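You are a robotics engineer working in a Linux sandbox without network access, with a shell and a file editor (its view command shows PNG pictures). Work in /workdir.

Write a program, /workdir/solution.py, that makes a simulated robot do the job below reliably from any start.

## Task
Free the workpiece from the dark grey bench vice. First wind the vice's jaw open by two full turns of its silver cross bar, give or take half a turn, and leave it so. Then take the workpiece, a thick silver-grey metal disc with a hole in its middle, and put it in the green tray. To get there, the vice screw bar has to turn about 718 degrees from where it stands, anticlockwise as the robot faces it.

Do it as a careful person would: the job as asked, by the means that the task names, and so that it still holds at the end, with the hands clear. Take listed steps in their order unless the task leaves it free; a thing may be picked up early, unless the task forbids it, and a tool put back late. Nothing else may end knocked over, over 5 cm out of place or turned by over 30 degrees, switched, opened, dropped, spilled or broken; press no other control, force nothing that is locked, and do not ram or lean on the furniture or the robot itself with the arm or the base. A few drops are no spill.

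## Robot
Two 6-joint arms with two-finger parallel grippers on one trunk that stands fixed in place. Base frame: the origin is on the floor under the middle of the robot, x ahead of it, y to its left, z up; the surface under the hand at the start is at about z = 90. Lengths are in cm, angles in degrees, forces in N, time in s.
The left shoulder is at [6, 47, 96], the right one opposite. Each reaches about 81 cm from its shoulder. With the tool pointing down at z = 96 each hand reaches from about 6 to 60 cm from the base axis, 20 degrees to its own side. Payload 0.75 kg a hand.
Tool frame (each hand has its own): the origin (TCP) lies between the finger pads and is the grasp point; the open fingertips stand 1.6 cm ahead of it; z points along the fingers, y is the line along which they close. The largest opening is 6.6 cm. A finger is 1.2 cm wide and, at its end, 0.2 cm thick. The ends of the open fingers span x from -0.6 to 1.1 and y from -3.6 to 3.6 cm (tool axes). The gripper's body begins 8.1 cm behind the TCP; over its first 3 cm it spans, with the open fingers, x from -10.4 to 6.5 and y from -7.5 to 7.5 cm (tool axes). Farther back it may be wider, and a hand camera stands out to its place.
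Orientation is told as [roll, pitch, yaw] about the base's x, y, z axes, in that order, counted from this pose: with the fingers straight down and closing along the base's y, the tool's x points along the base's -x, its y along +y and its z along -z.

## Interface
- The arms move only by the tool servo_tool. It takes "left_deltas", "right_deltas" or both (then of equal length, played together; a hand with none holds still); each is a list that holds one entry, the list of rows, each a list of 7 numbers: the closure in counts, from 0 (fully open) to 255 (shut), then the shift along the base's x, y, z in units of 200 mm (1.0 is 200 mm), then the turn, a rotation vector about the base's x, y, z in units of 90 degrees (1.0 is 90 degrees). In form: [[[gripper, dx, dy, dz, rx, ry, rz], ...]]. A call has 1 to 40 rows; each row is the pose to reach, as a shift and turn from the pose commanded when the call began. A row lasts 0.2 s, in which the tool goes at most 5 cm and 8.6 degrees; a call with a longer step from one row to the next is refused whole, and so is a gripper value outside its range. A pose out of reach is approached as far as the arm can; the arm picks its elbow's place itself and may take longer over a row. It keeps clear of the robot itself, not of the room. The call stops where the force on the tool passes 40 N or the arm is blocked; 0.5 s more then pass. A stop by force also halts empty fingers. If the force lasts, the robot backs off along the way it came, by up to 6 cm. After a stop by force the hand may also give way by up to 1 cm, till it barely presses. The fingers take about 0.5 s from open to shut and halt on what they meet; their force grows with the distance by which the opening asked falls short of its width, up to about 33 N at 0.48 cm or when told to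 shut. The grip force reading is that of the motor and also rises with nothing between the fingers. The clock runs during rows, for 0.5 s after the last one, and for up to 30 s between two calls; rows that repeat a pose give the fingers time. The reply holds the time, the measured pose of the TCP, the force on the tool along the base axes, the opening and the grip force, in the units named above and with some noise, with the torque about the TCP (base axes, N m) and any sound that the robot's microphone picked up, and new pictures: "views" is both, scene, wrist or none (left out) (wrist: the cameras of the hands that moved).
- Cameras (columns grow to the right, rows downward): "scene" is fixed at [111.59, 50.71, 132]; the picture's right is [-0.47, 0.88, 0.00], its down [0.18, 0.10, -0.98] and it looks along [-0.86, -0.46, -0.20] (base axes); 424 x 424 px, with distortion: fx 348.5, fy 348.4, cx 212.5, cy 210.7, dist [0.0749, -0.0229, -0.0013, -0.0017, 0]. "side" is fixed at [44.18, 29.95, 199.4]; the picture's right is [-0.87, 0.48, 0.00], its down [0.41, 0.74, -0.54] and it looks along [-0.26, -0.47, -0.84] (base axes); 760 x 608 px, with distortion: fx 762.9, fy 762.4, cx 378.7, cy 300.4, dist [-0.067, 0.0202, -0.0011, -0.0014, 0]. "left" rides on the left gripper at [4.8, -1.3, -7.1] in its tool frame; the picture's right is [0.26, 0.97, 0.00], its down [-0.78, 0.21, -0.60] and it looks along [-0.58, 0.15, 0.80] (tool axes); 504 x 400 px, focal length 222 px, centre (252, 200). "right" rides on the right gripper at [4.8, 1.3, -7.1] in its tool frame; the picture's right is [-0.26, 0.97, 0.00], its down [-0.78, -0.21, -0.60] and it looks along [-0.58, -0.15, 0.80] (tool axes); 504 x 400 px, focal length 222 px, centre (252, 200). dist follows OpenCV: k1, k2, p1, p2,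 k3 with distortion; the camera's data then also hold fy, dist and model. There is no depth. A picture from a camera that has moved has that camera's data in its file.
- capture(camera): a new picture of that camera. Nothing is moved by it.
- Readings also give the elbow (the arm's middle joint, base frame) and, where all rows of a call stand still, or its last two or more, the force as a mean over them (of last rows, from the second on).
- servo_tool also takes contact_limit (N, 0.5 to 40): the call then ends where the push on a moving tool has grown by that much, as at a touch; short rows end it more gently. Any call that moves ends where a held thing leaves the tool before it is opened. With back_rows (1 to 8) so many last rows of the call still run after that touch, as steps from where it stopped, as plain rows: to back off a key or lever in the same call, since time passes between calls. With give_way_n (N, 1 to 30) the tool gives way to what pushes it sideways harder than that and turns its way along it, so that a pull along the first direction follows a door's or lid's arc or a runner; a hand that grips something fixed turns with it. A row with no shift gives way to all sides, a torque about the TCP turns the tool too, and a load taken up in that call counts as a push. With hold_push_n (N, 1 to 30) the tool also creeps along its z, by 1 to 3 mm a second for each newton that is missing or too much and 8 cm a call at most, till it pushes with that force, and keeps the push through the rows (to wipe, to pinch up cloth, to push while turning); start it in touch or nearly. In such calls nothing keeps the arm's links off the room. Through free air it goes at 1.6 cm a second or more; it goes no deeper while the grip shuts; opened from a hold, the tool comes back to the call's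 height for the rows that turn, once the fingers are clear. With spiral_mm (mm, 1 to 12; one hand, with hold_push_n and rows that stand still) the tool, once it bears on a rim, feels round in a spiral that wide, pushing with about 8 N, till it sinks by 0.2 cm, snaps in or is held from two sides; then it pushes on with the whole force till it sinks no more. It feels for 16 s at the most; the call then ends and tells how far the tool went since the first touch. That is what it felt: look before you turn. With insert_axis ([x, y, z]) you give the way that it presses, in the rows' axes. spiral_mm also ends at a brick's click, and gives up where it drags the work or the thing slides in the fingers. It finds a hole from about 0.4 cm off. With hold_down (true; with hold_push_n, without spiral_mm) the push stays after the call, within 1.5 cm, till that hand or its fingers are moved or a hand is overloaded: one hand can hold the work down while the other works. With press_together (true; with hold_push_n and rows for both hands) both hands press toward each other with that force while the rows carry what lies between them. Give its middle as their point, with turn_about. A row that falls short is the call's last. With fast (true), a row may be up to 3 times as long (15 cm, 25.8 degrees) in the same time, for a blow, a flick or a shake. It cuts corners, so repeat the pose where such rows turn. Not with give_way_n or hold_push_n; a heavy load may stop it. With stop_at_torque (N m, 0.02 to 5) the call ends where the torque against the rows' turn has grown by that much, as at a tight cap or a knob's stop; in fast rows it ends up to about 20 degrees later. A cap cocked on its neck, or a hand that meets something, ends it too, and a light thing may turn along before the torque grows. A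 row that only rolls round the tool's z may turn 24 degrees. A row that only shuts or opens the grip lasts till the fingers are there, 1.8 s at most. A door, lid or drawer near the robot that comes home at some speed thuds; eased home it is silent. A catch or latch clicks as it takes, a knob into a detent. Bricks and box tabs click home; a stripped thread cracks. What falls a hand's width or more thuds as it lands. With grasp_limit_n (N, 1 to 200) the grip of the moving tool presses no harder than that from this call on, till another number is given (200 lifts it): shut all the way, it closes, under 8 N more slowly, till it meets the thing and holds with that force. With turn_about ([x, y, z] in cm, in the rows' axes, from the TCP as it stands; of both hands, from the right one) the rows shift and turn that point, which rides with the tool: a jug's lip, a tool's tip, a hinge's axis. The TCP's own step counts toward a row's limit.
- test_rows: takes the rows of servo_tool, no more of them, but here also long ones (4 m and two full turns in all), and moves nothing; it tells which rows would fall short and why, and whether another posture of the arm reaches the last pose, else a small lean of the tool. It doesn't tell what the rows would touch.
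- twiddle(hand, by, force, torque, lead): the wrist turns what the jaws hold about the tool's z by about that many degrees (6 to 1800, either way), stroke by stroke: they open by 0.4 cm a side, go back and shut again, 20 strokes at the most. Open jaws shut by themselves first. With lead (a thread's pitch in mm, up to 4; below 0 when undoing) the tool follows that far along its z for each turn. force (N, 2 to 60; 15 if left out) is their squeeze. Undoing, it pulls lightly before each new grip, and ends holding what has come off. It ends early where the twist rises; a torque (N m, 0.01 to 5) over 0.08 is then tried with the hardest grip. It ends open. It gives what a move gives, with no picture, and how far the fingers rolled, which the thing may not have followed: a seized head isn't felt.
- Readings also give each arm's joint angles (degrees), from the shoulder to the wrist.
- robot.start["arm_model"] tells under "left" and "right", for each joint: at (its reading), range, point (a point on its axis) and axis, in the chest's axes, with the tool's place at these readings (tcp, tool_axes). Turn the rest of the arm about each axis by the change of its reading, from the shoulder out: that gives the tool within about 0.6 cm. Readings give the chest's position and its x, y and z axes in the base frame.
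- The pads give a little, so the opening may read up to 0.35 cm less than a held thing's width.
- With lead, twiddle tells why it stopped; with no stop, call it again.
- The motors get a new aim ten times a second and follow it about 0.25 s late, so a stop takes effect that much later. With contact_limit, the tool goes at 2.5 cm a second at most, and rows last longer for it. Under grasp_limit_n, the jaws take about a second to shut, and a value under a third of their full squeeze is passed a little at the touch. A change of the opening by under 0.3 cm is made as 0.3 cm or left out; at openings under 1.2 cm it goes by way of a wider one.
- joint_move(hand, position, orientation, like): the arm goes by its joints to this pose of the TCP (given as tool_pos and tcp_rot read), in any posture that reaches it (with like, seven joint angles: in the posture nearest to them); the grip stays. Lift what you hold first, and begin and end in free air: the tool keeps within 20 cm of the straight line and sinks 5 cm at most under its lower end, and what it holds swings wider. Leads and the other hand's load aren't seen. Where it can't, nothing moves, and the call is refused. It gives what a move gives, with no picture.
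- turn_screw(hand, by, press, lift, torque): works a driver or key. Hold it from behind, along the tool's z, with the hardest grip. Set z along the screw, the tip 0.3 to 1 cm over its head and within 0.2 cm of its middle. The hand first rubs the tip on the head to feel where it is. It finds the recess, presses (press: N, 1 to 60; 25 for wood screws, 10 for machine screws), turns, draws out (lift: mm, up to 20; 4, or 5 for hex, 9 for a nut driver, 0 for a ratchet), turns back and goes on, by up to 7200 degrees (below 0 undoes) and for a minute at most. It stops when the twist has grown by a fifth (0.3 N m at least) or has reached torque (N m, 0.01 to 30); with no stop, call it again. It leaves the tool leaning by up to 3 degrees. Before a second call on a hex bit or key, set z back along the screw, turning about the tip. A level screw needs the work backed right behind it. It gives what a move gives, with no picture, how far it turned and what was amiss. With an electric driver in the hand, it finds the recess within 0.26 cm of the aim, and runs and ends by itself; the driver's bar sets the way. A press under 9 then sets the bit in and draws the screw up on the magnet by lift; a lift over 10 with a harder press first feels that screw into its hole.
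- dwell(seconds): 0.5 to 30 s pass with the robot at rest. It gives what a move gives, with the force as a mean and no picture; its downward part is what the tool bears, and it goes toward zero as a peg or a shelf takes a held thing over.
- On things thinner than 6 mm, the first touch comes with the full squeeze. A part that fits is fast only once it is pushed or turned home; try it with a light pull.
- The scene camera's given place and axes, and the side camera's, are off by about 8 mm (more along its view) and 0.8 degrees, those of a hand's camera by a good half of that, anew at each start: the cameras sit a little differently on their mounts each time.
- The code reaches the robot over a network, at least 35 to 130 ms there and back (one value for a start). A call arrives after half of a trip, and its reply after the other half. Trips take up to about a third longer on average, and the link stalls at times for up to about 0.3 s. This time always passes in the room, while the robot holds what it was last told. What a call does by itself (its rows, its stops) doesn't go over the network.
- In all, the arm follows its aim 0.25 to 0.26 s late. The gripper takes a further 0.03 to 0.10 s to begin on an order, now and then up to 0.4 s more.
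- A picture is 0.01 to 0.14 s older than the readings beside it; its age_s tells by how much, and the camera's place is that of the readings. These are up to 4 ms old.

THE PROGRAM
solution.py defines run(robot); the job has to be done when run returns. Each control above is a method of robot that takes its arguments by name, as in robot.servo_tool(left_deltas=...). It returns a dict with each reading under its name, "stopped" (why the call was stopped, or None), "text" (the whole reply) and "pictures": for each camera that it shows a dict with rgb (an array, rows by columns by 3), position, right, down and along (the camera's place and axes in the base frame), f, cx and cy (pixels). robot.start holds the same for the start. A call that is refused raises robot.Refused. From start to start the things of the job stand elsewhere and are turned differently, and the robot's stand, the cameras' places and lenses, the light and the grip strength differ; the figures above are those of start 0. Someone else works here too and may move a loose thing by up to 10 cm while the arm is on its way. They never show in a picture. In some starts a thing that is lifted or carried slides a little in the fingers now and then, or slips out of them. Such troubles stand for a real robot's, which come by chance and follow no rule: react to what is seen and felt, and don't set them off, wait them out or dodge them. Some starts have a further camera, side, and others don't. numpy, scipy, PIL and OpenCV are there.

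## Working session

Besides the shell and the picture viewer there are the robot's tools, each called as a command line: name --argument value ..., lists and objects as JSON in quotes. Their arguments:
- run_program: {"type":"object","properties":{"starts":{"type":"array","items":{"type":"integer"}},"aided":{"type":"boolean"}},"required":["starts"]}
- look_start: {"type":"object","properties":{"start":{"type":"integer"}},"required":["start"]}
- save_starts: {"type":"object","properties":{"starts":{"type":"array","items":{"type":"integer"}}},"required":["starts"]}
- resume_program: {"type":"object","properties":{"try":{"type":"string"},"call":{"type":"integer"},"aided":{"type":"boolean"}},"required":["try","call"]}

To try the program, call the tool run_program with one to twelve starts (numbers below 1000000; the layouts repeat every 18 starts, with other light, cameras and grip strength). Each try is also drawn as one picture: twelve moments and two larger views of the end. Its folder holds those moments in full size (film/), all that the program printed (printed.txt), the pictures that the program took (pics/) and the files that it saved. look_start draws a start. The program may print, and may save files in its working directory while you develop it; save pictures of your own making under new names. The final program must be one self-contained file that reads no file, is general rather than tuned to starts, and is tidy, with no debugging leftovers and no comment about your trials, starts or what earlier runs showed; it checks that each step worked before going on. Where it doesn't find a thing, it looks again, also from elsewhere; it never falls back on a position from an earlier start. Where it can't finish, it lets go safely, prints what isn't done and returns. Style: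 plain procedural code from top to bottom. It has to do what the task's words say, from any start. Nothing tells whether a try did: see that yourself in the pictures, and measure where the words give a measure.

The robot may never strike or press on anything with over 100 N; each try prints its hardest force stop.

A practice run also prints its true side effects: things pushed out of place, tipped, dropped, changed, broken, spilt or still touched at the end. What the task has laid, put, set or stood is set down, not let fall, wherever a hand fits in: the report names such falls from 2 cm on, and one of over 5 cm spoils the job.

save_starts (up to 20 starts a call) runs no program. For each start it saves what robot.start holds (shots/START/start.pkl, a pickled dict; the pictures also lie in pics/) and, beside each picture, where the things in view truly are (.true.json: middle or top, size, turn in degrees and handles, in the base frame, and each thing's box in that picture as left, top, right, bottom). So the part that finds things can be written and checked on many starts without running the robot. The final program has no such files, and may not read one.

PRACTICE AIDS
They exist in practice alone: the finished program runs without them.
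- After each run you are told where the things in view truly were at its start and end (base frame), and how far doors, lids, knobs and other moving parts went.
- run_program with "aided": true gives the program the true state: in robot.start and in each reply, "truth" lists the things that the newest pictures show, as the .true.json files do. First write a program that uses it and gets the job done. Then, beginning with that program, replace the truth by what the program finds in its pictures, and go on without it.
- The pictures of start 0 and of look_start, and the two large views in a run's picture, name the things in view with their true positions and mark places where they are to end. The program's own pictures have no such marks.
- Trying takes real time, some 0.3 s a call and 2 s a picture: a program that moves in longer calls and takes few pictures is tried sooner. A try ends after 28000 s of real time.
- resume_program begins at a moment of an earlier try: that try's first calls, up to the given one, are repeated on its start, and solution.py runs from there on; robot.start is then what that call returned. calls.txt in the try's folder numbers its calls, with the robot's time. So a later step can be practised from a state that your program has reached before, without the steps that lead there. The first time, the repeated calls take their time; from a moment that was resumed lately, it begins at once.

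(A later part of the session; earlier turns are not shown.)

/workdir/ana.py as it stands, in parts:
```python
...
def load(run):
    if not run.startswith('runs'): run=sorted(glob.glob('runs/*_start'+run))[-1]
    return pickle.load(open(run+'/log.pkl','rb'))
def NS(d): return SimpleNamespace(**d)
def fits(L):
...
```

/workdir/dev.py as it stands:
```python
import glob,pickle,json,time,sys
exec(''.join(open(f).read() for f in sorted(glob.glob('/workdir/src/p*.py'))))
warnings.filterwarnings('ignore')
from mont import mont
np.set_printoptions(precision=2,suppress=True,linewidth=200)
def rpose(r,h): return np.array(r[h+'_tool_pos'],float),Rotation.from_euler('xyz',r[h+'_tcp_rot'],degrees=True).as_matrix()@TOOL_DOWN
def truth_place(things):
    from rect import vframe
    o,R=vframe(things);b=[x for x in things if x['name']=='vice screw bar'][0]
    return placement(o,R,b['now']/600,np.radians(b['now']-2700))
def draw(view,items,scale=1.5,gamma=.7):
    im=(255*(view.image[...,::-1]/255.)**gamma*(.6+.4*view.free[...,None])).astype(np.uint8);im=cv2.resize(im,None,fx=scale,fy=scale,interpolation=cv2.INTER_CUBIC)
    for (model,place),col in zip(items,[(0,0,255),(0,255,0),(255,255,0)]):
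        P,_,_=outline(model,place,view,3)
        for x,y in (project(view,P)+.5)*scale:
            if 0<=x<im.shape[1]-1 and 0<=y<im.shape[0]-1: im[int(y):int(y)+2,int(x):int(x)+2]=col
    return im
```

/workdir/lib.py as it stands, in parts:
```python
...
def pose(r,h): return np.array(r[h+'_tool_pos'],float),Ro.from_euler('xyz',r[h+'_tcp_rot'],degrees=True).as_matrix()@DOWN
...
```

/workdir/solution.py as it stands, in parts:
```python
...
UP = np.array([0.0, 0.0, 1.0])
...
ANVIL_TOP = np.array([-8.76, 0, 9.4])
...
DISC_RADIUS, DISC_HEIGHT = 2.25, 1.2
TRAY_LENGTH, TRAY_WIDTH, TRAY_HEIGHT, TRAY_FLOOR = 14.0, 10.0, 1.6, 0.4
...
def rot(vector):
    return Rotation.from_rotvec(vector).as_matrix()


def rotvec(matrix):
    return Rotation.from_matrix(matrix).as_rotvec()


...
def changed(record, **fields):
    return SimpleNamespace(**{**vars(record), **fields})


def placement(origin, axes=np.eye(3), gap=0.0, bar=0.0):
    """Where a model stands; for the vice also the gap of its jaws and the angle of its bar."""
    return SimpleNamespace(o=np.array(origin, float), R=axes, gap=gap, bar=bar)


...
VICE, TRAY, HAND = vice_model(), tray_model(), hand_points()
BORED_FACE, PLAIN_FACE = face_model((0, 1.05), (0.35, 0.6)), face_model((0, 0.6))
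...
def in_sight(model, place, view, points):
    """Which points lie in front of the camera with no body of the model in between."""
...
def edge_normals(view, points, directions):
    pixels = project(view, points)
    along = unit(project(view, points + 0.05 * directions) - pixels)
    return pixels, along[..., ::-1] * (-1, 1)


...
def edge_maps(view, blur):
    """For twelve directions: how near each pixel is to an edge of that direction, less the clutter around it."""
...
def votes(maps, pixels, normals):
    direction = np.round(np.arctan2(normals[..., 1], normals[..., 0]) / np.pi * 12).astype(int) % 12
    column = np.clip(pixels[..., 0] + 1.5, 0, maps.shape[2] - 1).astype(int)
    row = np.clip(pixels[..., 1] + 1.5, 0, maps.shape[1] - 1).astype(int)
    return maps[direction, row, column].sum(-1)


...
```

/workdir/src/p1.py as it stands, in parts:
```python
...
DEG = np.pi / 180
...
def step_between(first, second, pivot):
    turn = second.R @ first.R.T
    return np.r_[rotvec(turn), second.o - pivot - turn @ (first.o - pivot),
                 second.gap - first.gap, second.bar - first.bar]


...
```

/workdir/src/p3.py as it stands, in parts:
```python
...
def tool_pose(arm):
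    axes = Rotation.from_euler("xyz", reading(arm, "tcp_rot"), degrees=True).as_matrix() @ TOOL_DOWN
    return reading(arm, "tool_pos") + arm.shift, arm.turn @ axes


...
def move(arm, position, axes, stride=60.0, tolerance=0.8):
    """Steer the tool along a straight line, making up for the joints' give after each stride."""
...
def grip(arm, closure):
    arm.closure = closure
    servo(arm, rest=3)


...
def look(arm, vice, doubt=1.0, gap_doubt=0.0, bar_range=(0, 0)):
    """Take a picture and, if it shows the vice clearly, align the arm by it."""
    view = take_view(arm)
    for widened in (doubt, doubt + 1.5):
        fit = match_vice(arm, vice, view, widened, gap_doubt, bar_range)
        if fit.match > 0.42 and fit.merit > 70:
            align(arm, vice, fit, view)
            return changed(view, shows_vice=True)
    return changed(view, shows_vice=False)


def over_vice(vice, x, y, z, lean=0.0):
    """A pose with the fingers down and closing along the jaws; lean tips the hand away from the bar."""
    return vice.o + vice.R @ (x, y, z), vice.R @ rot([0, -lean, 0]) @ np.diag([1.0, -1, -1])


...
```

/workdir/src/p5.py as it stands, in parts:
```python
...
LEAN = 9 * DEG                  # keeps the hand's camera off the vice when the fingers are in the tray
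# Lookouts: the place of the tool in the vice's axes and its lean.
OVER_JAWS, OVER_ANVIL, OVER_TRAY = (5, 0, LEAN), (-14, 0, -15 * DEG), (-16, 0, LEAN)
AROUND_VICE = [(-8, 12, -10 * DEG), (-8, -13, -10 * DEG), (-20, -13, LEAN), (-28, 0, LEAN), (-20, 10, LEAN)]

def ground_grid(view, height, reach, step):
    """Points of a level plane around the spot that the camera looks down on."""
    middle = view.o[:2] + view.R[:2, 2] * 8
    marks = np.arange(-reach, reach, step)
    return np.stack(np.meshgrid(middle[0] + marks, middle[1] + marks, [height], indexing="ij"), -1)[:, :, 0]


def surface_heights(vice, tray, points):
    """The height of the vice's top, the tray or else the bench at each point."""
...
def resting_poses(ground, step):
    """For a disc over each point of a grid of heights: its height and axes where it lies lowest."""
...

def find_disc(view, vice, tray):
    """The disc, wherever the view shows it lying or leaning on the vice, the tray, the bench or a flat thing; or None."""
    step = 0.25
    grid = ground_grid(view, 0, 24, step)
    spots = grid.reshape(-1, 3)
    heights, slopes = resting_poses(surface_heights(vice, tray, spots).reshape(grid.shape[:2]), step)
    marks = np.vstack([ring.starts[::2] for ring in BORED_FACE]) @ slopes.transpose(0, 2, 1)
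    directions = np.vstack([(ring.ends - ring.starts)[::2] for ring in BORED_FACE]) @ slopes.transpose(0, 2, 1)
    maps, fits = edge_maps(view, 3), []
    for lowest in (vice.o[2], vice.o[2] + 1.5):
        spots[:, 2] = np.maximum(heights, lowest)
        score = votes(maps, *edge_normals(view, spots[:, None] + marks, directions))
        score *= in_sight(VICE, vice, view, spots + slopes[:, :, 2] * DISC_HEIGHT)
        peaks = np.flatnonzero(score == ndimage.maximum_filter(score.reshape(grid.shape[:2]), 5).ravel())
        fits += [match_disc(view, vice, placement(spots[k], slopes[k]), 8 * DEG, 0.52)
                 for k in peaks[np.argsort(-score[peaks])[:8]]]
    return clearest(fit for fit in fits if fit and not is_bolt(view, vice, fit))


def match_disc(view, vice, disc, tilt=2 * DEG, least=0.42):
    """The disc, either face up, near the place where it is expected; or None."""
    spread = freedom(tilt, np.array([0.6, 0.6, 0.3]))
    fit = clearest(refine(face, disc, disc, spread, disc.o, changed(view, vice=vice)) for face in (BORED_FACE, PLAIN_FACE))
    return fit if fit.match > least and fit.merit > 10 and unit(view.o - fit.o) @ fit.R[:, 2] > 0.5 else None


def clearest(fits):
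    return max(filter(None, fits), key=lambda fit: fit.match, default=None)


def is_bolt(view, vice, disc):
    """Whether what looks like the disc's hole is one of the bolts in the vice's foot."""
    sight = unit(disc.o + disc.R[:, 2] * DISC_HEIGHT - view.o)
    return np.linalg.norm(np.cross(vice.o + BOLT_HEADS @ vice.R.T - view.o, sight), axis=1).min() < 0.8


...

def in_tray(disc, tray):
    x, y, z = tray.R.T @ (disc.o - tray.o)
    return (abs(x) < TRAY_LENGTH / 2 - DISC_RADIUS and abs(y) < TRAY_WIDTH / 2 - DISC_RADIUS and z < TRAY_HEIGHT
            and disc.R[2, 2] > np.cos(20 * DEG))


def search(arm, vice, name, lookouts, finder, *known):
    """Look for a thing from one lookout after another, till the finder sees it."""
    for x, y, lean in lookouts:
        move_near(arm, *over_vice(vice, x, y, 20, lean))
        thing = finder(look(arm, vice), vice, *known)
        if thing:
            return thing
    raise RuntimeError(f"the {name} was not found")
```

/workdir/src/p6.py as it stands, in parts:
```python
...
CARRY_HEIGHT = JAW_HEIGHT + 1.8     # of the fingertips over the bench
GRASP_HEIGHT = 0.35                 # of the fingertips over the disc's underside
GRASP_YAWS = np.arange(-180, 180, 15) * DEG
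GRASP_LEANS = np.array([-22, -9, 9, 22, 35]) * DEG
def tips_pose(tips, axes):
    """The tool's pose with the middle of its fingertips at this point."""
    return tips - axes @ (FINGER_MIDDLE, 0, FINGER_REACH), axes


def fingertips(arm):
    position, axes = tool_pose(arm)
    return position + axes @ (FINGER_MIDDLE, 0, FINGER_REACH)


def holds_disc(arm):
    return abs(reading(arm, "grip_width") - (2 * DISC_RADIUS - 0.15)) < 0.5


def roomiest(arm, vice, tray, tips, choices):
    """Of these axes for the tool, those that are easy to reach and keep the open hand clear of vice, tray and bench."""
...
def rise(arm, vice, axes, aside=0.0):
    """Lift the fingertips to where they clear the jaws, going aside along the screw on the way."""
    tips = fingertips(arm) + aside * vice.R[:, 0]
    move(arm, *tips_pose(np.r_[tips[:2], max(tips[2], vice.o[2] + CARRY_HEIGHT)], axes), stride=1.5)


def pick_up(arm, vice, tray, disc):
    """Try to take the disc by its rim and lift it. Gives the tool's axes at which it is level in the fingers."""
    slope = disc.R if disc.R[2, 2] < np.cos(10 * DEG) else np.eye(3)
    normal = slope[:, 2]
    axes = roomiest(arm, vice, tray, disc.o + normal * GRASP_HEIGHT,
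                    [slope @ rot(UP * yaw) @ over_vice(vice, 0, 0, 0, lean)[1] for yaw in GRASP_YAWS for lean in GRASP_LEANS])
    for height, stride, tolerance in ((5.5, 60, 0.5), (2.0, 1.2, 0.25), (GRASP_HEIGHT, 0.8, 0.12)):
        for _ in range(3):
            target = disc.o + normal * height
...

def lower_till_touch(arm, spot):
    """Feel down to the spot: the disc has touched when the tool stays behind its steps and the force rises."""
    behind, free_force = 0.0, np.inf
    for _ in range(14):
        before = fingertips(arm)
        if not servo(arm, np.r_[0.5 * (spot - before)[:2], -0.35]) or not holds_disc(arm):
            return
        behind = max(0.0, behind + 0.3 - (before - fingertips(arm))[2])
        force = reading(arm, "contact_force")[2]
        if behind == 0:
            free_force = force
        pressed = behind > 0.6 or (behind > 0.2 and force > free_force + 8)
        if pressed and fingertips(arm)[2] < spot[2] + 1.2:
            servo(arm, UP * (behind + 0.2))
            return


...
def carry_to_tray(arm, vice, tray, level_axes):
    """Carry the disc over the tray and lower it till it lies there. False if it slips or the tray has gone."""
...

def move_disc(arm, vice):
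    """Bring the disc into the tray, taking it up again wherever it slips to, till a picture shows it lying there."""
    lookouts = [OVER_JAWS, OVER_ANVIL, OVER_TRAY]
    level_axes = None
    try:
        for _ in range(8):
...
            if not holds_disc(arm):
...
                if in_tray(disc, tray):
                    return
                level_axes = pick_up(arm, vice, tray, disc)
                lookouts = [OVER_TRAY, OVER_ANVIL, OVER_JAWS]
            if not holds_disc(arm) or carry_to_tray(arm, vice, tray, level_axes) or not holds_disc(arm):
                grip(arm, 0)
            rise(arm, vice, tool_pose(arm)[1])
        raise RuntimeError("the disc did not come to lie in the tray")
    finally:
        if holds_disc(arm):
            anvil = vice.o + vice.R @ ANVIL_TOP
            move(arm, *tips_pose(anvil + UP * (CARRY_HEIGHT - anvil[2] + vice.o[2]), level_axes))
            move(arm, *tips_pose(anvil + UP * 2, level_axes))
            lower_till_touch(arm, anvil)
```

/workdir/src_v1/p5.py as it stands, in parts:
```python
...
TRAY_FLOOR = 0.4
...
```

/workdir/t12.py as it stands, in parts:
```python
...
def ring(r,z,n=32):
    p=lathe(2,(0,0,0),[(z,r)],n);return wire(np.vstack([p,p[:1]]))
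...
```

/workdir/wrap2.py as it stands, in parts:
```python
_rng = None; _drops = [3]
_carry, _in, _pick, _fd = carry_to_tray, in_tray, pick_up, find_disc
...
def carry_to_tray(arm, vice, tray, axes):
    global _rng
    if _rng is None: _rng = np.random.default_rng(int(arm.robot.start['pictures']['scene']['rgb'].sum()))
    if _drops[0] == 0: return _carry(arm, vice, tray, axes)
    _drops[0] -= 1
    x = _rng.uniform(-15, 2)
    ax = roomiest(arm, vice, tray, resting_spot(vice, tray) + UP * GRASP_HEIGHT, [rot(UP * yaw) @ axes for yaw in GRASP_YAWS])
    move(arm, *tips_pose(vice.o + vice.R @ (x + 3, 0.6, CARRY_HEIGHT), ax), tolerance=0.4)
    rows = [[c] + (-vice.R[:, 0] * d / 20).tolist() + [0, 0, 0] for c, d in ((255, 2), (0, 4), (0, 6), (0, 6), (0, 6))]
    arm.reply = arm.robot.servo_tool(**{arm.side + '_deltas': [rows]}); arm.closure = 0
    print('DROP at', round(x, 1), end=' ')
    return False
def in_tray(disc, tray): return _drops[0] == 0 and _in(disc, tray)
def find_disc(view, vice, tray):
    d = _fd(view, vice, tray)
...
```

View /workdir/v/a.png

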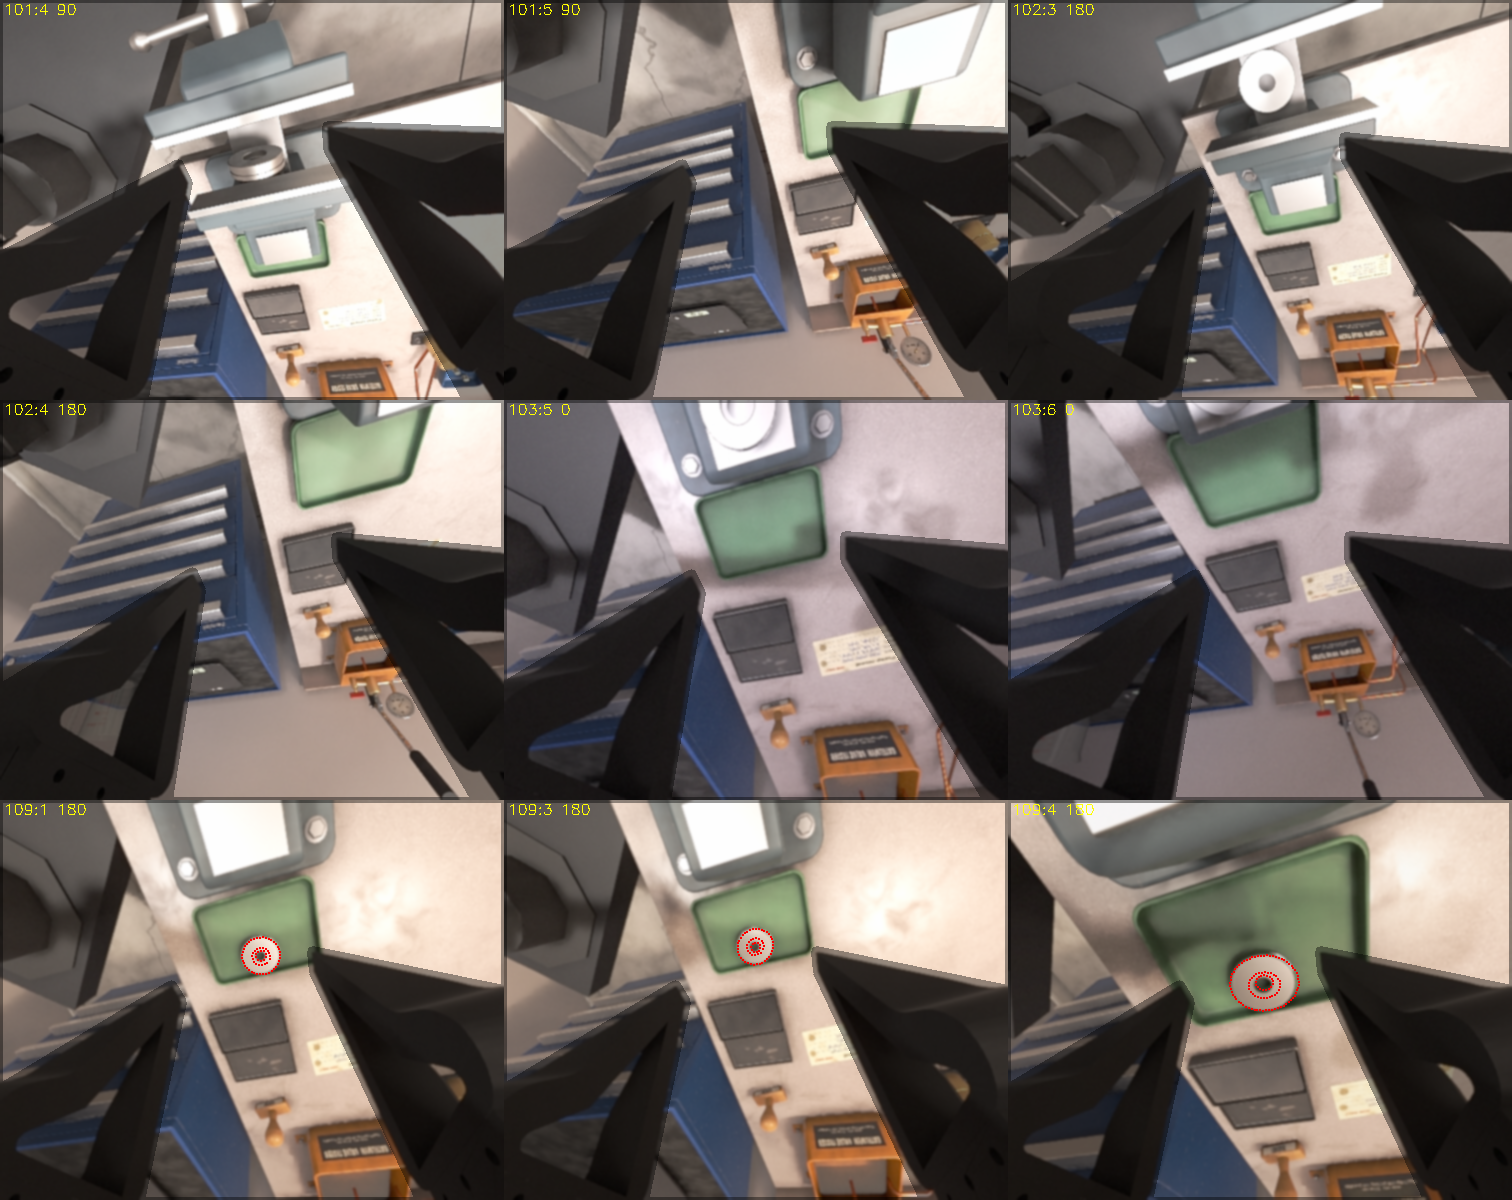

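```bash
cd /workdir && python3 ana.py 102 | tail -16 | cut -c1-150; python3 ana.py 109 c 228 262 | cut -c1-170
```

```text
 50  208 r m0.74 b0.31 M 544 dR[-0.   0.1 -0.4] dt[-0.  -0.  -0.1] gap5.71 bar  720 exp  719 true  720 tcp[-10.2   0.6   6.5] roll  176
 51  213 r m0.74 b0.00 M 521 dR[ 0.1 -0.1 -0.3] dt[-0.  -0.1 -0. ] gap5.71 bar  720 exp  720 true  720 tcp[-10.3   0.6   4.7] roll  179
 52  224 r m0.70 b0.00 M 163 dR[-1.4  2.2  1. ] dt[ 0.   0.4 -0. ] gap5.71 bar  720 exp  720 true  720 tcp[-29.3  -0.5  14. ] roll -175
 53  227 r m0.71 b0.00 M 152 dR[-0.1  0.2  0.5] dt[ 0.1 -0.  -0.1] gap5.71 bar  720 exp  720 true  720 tcp[-29.7  -0.4  13.9] roll -173
 54  231 r m0.70 b0.00 M  59 dR[ 1.4 -1.8 -0.2] dt[-0.1  0.2 -0.3] gap5.71 bar  720 exp  720 true  720 tcp[-27.   -0.3  14.8] roll    3
 55  232 r m0.43 b0.00 M  78 dR[ 3.3  5.  -0.4] dt[-2.9  0.3  2.5] gap5.71 bar  720 exp  720 true  720 tcp[-23.9  -0.5  12.3] roll    5
 56  236 r m0.37 b0.67 M 150 dR[-0.7  1.6  0.1] dt[-1.8 -0.6 -1.7] gap5.71 bar  718 exp  720 true  720 tcp[-7.1  0.9 15.8] roll -175
 57  237 r m0.37 b0.61 M 167 dR[ 4.3  1.9 -0.9] dt[-1.7  0.7 -1.6] gap5.71 bar  708 exp  720 true  720 tcp[-7.1 -0.3 15.8] roll  174
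 58  241 r m0.44 b0.00 M  73 dR[ 4.7 -2.3  0.2] dt[0.7 1.7 0.1] gap5.71 bar  720 exp  720 true  720 tcp[-21.2   9.9  14.7] roll   -2
 59  245 r m0.26 b0.00 M  18 dR[ 4.2 -2.1 -2.7] dt[ 0.9  1.7 -1.3] gap5.71 bar  720 exp  720 true  720 tcp[-22.2 -14.   15.6] roll    7
 60  246 r m0.61 b0.00 M 137 dR[-6.3 -4.9  1. ] dt[ 1.8 -2.1 -2.1] gap5.71 bar  720 exp  720 true  720 tcp[-23.1 -10.5  16.6] roll    0
 61  250 r m0.68 b0.00 M 165 dR[-1.2  1.5 -0.3] dt[ 0.2 -0.1  0.5] gap5.71 bar  720 exp  720 true  720 tcp[-31.4  -8.5  13.8] roll -179
 62  254 r m0.00 b0.00 M-inf dR[0. 0. 0.] dt[-0.  0.  0.] gap5.71 bar  720 exp  720 true  720 tcp[-41.7  -0.3  13. ] roll -177
 63  255 r m0.12 b0.00 M -10 dR[5.5 8.2 4.4] dt[-2.   1.2  0. ] gap5.71 bar  720 exp  720 true  720 tcp[-39.8  -1.7  13.4] roll -170
 64  259 r m0.55 b0.00 M  37 dR[ 6.1 -0.1  1.1] dt[-0.5  1.5  0. ] gap5.71 bar  720 exp  720 true  720 tcp[-32.8   8.6  15.2] roll  180
 65  260 r m0.38 b0.00 M  46 dR[5.5 5.5 0.8] dt[-0.5  1.9 -0.7] gap5.71 bar  720 exp  720 true  720 tcp[-32.8   8.3  16. ] roll  178
228 r 255 cmd [-0.11 -0.15 -0.74] [1. 1. 0.] got [-0.22 -0.02 -0.07] z 106.42 F [ 3. 13. -5.] T [ 0.3 -0.1 -0. ] w 4.49 
229 r 255 cmd [ 0.11 -0.12 -0.67] [ 1.  0. -0.] got [-0.06 -0.33 -0.33] z 106.09 F [-1. -0.  6.] T [ 0.3 -0.2  0.1] w 4.49 
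230 r 0 cmd [-5.99  0.41  0.  ] [0. 0. 0.] got [-5.72  0.64 -0.48] z 105.61 F [ 6. 13. -8.] T [-0.3  0.  -0.1] w 6.6 
231 r 0 cmd [0. 0. 0.] [0. 0. 0.] got [-0.02 -0.02  0.02] z 105.63 F [ 6. 12. -8.] T [-0.2  0.  -0. ] w 6.6 
232 r 0 cmd [ 1.22 -0.7   4.37] [ 0. -0.  0.] got [ 1.05 -0.57  4.29] z 109.92 F [  4.  14. -10.] T [-0.1  0.2 -0. ] w 6.6 
233 capture
234 fit
235 capture
236 fit
237 disc
238 r 0 cmd [-3.92  0.21 -0.  ] [ 0. -1. -1.] got [-3.67  0.05  0.09] z 110.01 F [  7.  15. -11.] T [-0.2  0.2 -0.1] w 6.6 
239 r 0 cmd [ -0.25   0.16 -11.65] [-0.  0. -0.] got [ -0.37  -0.05 -10.9 ] z 99.11 F [-1. -2.  5.] T [ 0.2 -0.1  0. ] w 6.6 
240 r 0 cmd [ 0.13  0.21 -0.75] [ 0. -0.  0.] got [ 0.06  0.25 -0.86] z 98.25 F [-1. -3.  7.] T [ 0.2 -0.1 -0. ] w 6.6 
241 capture
242 fit
243 fit
244 disc
245 r 0 cmd [0. 0. 0.] [0. 0. 0.] got [ 0.03  0.13 -0.25] z 98.0 F [0. 0. 4.] T [ 0.2 -0.1 -0. ] w 6.6 
246 r 0 cmd [0.   0.   1.44] [0. 0. 0.] got [0.1  0.14 0.66] z 98.66 F [ 5.  9. -7.] T [-0.3  0.   0. ] w 6.6 
247 r 0 cmd [-0.1  -0.14  2.23] [-1.  0. -0.] got [-0.19 -0.25  1.69] z 100.35 F [ 2.  3. -8.] T [-0.3  0.   0. ] w 6.6 
248 r 0 cmd [0.09 0.11 1.98] [-1.  0.  0.] got [-0.05 -0.08  1.77] z 102.12 F [ 1.  2. -8.] T [-0.2  0.2  0.1] w 6.6 
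249 r 0 cmd [0.14 0.18 1.65] [-0.  0. -0.] got [0.12 0.13 1.62] z 103.74 F [ 2.  2. -9.] T [-0.2  0.2 -0. ] w 6.6 
250 r 0 cmd [0.02 0.05 1.48] [ 0. -0.  0.] got [-0.06 -0.03  1.69] z 105.43 F [ 1.  3. -9.] T [-0.3 -0.  -0. ] w 6.6 
251 r 0 cmd [0.08 0.08 1.23] [ 0. -0.  0.] got [0.07 0.06 1.18] z 106.61 F [ 0.  3. -9.] T [-0.3  0.  -0. ] w 6.6 
252 r 0 cmd [0.01 0.02 1.5 ] [ 0. -0.  0.] got [0.01 0.08 1.89] z 108.5 F [ 2.  6. -9.] T [-0.3  0.1  0. ] w 6.6 
253 r 0 cmd [ 2.5  -1.26  3.88] [5. 1. 3.] got [ 2.57 -0.93  4.57] z 113.07 F [  5.  16. -13.] T [-0.3 -0.   0. ] w 6.6 
254 capture
255 fit
256 r 0 cmd [ 0.45 -1.76 -1.1 ] [-2. -2. -1.] got [ 0.39 -1.75 -1.02] z 112.05 F [  4.  18. -10.] T [0.3 0.  0.1] w 6.6 
257 capture
258 fit
259 disc
260 r 0 cmd [  0.01   2.1  -14.09] [-3.  7. -0.] got [ -0.06   1.8  -14.69] z 97.36 F [ -6. -14.   2.] T [ 0.2 -0.2  0. ] w 6.6 
261 r 0 cmd [0.07 0.31 0.6 ] [-0.  1. -0.] got [0.13 0.23 0.43] z 97.79 F [ -5. -15.   3.] T [ 0.2 -0.2  0. ] w 6.6 
```

```bash
cd /workdir && cat > t17.py <<'E'
from ana import *
R=[]
for run in sorted(glob.glob('runs/009_*')+glob.glob('runs/01*_*')):
    if not glob.glob(run+'/log.pkl'): continue
    L=load(run)
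    for j,(i,k,pic,last,now) in enumerate(fits(L)):
        f,p=NS(k.fit),NS(k.prior);d=step_between(p,f,k.pose[0]);loc=f.R.T@(k.pose[0]-f.o)
        R.append((k.side=='left',f.match,f.merit,k.args[0],np.linalg.norm(d[:3])/DEG,np.linalg.norm(d[3:6]),*loc,int(run[5:8]),int(run.split('start')[1]),j))
np.save('v/R.npy',np.array(R))
E
python3 t17.py; python3 - <<'E'
import numpy as np
np.set_printoptions(precision=2,suppress=True,linewidth=200)
R=np.load('/workdir/v/R.npy')
for left in (1,0):
    a=R[(R[:,0]==left)&(R[:,2]>70)&(R[:,1]>.42)];print(left,len(a));print(np.percentile(a[:,[1,2,4,5]],[0,1,5,50,95,99,100],axis=0).round(2))
a=R[(R[:,2]>70)&(R[:,1]>.42)&((R[:,1]<.53)|((R[:,5]>1.8)&(R[:,11]>3)))];print(a)
E
```

```text
1 1092
[[  0.51 184.91   0.01   0.02]
 [  0.53 205.42   0.06   0.03]
 [  0.55 219.32   0.13   0.05]
 [  0.63 275.7    0.6    0.18]
 [  0.68 332.51   1.52   0.42]
 [  0.7  344.75   4.05   1.3 ]
 [  0.75 371.31   9.13   3.84]]
0 558
[[  0.42  70.63   0.04   0.01]
 [  0.44  74.21   0.06   0.02]
 [  0.55 109.52   0.11   0.03]
 [  0.67 307.28   0.54   0.21]
 [  0.76 536.91   3.41   1.33]
 [  0.78 575.77   6.18   3.08]
 [  0.84 652.09   8.09   5.31]]
[[  1.     0.53 233.75   1.     0.98   0.15  12.9   -0.07   5.43   9.     0.    17.  ]
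 [  1.     0.51 207.49   1.     0.43   0.19  12.39   0.24   5.93   9.     2.     7.  ]
 [  1.     0.52 222.46   1.     0.73   0.17  12.36  -0.07   5.99   9.     2.     8.  ]
 [  1.     0.52 241.53   1.     0.43   0.27  12.81   0.06   5.8    9.     6.    17.  ]
 [  1.     0.53 237.58   1.     0.4    0.21  12.96  -0.13   5.54   9.     7.    26.  ]
 [  1.     0.53 248.26   1.     0.43   0.21  13.1   -0.12   5.76   9.     8.    26.  ]
 [  1.     0.53 245.59   1.     0.56   0.22  13.4   -0.07   5.94   9.     8.    35.  ]
 [  0.     0.7  152.93   1.     0.52   1.91 -16.49  -1.39  21.32   9.     9.    47.  ]
 [  0.     0.66 408.29   1.     1.26   1.91   5.25   1.4   19.13   9.     9.    48.  ]
 [  0.     0.43  80.35   1.     1.15   0.43 -16.1    0.23  19.6   10.   100.    52.  ]
 [  0.     0.42  77.56   1.     1.31   0.21 -16.19   0.26  19.78  10.   100.    53.  ]
 [  0.     0.43  82.23   1.     1.32   0.52 -15.55   0.04  19.76  10.   100.    58.  ]
 [  0.     0.44  84.87   1.     1.45   0.3  -15.38   0.01  20.    10.   100.    59.  ]
 [  0.     0.44  84.72   1.     0.61   0.55 -15.26   0.22  20.81  10.   100.    62.  ]
 [  0.     0.42  72.23   1.     0.57   0.14 -15.2    0.14  20.91  10.   100.    63.  ]
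 [  0.     0.49  94.41   1.     0.6    0.67 -15.43   0.35  19.91  10.   101.    52.  ]
 [  0.     0.49  93.58   1.     0.22   0.15 -15.41   0.38  20.06  10.   101.    53.  ]
 [  1.     0.52 240.82   1.     1.13   0.39  12.69   0.12   5.73  10.   104.     8.  ]
 [  1.     0.52 234.3    1.     0.98   0.42  13.15   0.12   5.55  10.   104.    17.  ]
 [  0.     0.49 145.35   1.     0.35   0.05  -8.72   0.06  11.58  10.   104.    65.  ]
 [  0.     0.53 181.65   1.     0.51   0.09  -8.37   0.9   13.02  10.   104.    76.  ]
 [  0.     0.46 143.73   1.     0.33   0.05  -8.42   0.82  11.68  10.   104.    77.  ]
 [  0.     0.73 139.99   1.     1.16   1.99 -16.52   2.55  20.78  10.   105.    47.  ]
 [  0.     0.66 430.28   1.     2.08   1.89   4.86  -1.94  19.42  10.   105.    48.  ]
 [  0.     0.67 432.04   1.     1.91   1.89   4.68  -2.02  18.9   10.   105.    54.  ]
 [  0.     0.66 429.7    1.     1.78   1.95   5.    -1.94  18.96  10.   105.    61.  ]
 [  0.     0.66 424.13   1.     2.24   1.96   5.24  -1.58  20.05  10.   105.    70.  ]
 [  1.     0.53 236.41   1.     0.87   0.15  12.69  -0.06   5.83  10.   107.    17.  ]
 [  0.     0.5  170.89   1.     0.18   0.06  -8.54   0.5   13.2   10.   107.    62.  ]
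 [  0.     0.49  91.96   1.     0.55   0.71 -15.49   0.38  19.84  11.   101.    52.  ]
 [  0.     0.49  93.16   1.     0.31   0.16 -15.44   0.4   19.98  11.   101.    53.  ]
 [  0.     0.43  78.19   2.5    6.02   3.87 -10.64  -0.53  18.12  11.   102.    55.  ]
 [  0.     0.44  72.78   1.     5.23   1.85  -7.97   9.93  20.52  11.   102.    58.  ]
 [  0.     0.61 136.98   2.5    8.09   3.48  -9.79 -10.52  22.35  11.   102.    60.  ]
 [  0.     0.42  71.06   2.5    7.92   4.12 -11.13  -0.82  17.57  11.   103.    71.  ]
 [  1.     0.52 232.69   1.     0.89   0.15  12.85  -0.1    5.68  11.   108.    17.  ]
 [  1.     0.51 226.03   1.     0.86   0.17  13.44  -0.09   5.58  11.   108.    35.  ]
 [  0.     0.55  89.96   2.5    5.9    2.95 -18.61   0.89   5.87  11.   109.    55.  ]
 [  0.     0.7  133.15   1.     2.43   2.29 -17.31  -0.87  21.79  11.   109.    57.  ]]
```

```bash
cd /workdir && python3 - <<'E'
p=open('src/p3.py').read()
p=p.replace("        if fit.match > 0.42 and fit.merit > 70:","        if fit.match > min(0.4 + 0.05 * widened, 0.52) and fit.merit > 40 + 30 * widened:")
open('src/p3.py','w').write(p)

p=open('src/p5.py').read()
p=p.replace("(-14, 0, -15 * DEG)","(-13, 0, 30 * DEG)").replace("[(-8, 12, -10 * DEG), (-8, -13, -10 * DEG), (-20, -13, LEAN)","[(-6, -13, 25 * DEG), (-6, 12, 25 * DEG), (-20, -13, LEAN)")
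old=p[p.index('def find_disc'):p.index('def match_disc')]
new='''def find_disc(view, vice, tray):
    """The disc, wherever the view shows it; or None.

    It may lie flat on what is under its middle, lean on the vice or the tray, or lie on some flat
    thing on the bench. A less likely way of lying has to match better to be believed.
    """
    step = 0.25
    grid = ground_grid(view, 0, 24, step)
    spots = grid.reshape(-1, 3)
    ground = surface_heights(vice, tray, spots)
    level = np.broadcast_to(np.eye(3), (len(spots), 3, 3))
    ways = [(0.0, ground, level), (0.04, *resting_poses(ground.reshape(grid.shape[:2]), step)),
            (0.07, np.where(ground > vice.o[2], ground, ground + 1.5), level)]
    marks = np.vstack([ring.starts[::2] for ring in BORED_FACE])
    directions = np.vstack([(ring.ends - ring.starts)[::2] for ring in BORED_FACE])
    maps, fits = edge_maps(view, 3), []
    for handicap, heights, slopes in ways:
        spots[:, 2] = heights
        turns = slopes.transpose(0, 2, 1)
        score = votes(maps, *edge_normals(view, spots[:, None] + marks @ turns, directions @ turns))
        score *= in_sight(VICE, vice, view, spots + slopes[:, :, 2] * DISC_HEIGHT)
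        peaks = np.flatnonzero(score == ndimage.maximum_filter(score.reshape(grid.shape[:2]), 5).ravel())
        for k in peaks[np.argsort(-score[peaks])[:7]]:
            fit = match_disc(view, vice, placement(spots[k], slopes[k]), 8 * DEG, 0.52)
            if fit and not is_bolt(view, vice, fit):
                fits.append(changed(fit, match=fit.match - handicap))
    return clearest(fits)


'''
p=p.replace(old,new)
old=p[p.index('def in_tray'):p.index('def search')]
new='''def in_tray(disc, tray):
    x, y, z = abs(tray.R.T @ (disc.o - tray.o))
    return (x < TRAY_LENGTH / 2 - DISC_RADIUS and y < TRAY_WIDTH / 2 - DISC_RADIUS and z < TRAY_FLOOR + 0.7
            and disc.R[2, 2] > np.cos(12 * DEG))


def in_corner(disc, tray):
    """Whether the tray's walls leave no room for the fingers beside the disc."""
    x, y, _ = abs(tray.R.T @ (disc.o - tray.o))
    return np.hypot(TRAY_LENGTH / 2 - x, TRAY_WIDTH / 2 - y) < 5.2


'''
p=p.replace(old,new)
open('src/p5.py','w').write(p)

p=open('src/p6.py').read()
old=p[p.index('def pick_up'):p.index('def lower_till_touch')]
new='''def plan_grasp(arm, vice, tray, disc):
    """The disc's slope, and the tool's axes for taking it by the rim."""
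    slope = disc.R if disc.R[2, 2] < np.cos(10 * DEG) else np.eye(3)
    choices = [slope @ rot(UP * yaw) @ over_vice(vice, 0, 0, 0, lean)[1] for yaw in GRASP_YAWS for lean in GRASP_LEANS]
    return slope, roomiest(arm, vice, tray, disc.o + slope[:, 2] * GRASP_HEIGHT, choices)


def reach(arm, vice, tips, axes, stride, tolerance):
    """Bring the fingertips to a point; by way of the carrying height if it is far off or the hand has to turn."""
    turn = np.linalg.norm(rotvec(axes @ tool_pose(arm)[1].T))
    if np.linalg.norm((tips - fingertips(arm))[:2]) > 3.5 or turn > 20 * DEG:
        rise(arm, vice, tool_pose(arm)[1])
        move(arm, *tips_pose(np.r_[tips[:2], vice.o[2] + CARRY_HEIGHT + 1], axes))
    move(arm, *tips_pose(tips, axes), stride, tolerance)


def pick_up(arm, vice, tray, disc):
    """Try to take the disc and lift it. Gives the tool's axes at which it is level in the fingers."""
    for height, stride, tolerance in ((5.5, 60, 0.5), (2.0, 1.2, 0.25), (GRASP_HEIGHT, 0.8, 0.12)):
        astride = height == GRASP_HEIGHT
        if not astride:
            slope, axes = plan_grasp(arm, vice, tray, disc)
        for _ in range(3):
            reach(arm, vice, disc.o + slope[:, 2] * height, axes, stride, tolerance)
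            view = look(arm, vice)
            seen = match_disc(view, vice, disc)
            if astride or (seen and seen.match > 0.62):
                disc = seen or disc
            else:
                disc = clearest([seen, find_disc(view, vice, tray)])
            if not disc:
                return None
            miss = slope.T @ (fingertips(arm) - disc.o) - UP * height
            if np.linalg.norm(miss[:2]) < 0.2 + 2 * tolerance and abs(miss[2]) < 0.05 + tolerance:
                break
    grip(arm, 255)
    if holds_disc(arm):
        off_middle = (disc.o - vice.o) @ vice.R[:, 0] - vice.gap / 2
        rise(arm, vice, axes, -off_middle if abs(off_middle) < vice.gap / 2 else 0.0)
    return slope.T @ axes


'''
p=p.replace(old,new)
old=p[p.index('def move_disc'):]
new='''def put_aside(arm, vice, level_axes):
    """Lay the disc on the vice's anvil."""
    anvil = vice.o + vice.R @ ANVIL_TOP
    reach(arm, vice, anvil + UP * 2, level_axes, 3, 0.5)
    lower_till_touch(arm, anvil)


def move_disc(arm, vice):
    """Set the disc down in the tray, taking it up again wherever it slips to, till a picture shows it lying there."""
    lookouts = [OVER_JAWS, OVER_ANVIL, OVER_TRAY]
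    level_axes, laid = None, False
    try:
        for attempt in range(10):
            tray = search(arm, vice, "tray", [OVER_TRAY] + AROUND_VICE, find_tray)
            if not holds_disc(arm):
                disc = search(arm, vice, "disc", lookouts + AROUND_VICE, find_disc, tray)
                if in_tray(disc, tray) and (laid or in_corner(disc, tray) or attempt > 5):
                    return
                level_axes = pick_up(arm, vice, tray, disc)
                lookouts = [OVER_TRAY, OVER_ANVIL, OVER_JAWS]
            laid = holds_disc(arm) and carry_to_tray(arm, vice, tray, level_axes)
            if laid or not holds_disc(arm):
                grip(arm, 0)
            rise(arm, vice, tool_pose(arm)[1])
        raise RuntimeError("the disc did not come to lie in the tray")
    except RuntimeError:
        if holds_disc(arm):
            put_aside(arm, vice, level_axes)
        raise
'''
p=p.replace(old,new)
open('src/p6.py','w').write(p)
p=open('wrap2.py').read()
p=p.replace("def in_tray(disc, tray): return _drops[0] == 0 and _in(disc, tray)\n","")
p=p.replace("    x = _rng.uniform(-15, 2)\n","    x = _rng.uniform(-15, 2) if _drops[0] else _rng.uniform(-5.5, -2)\n")
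open('wrap2.py','w').write(p)
E
./mk.sh True && cat wrap2.py >> solution.py
```

```text
1045 solution.py
```

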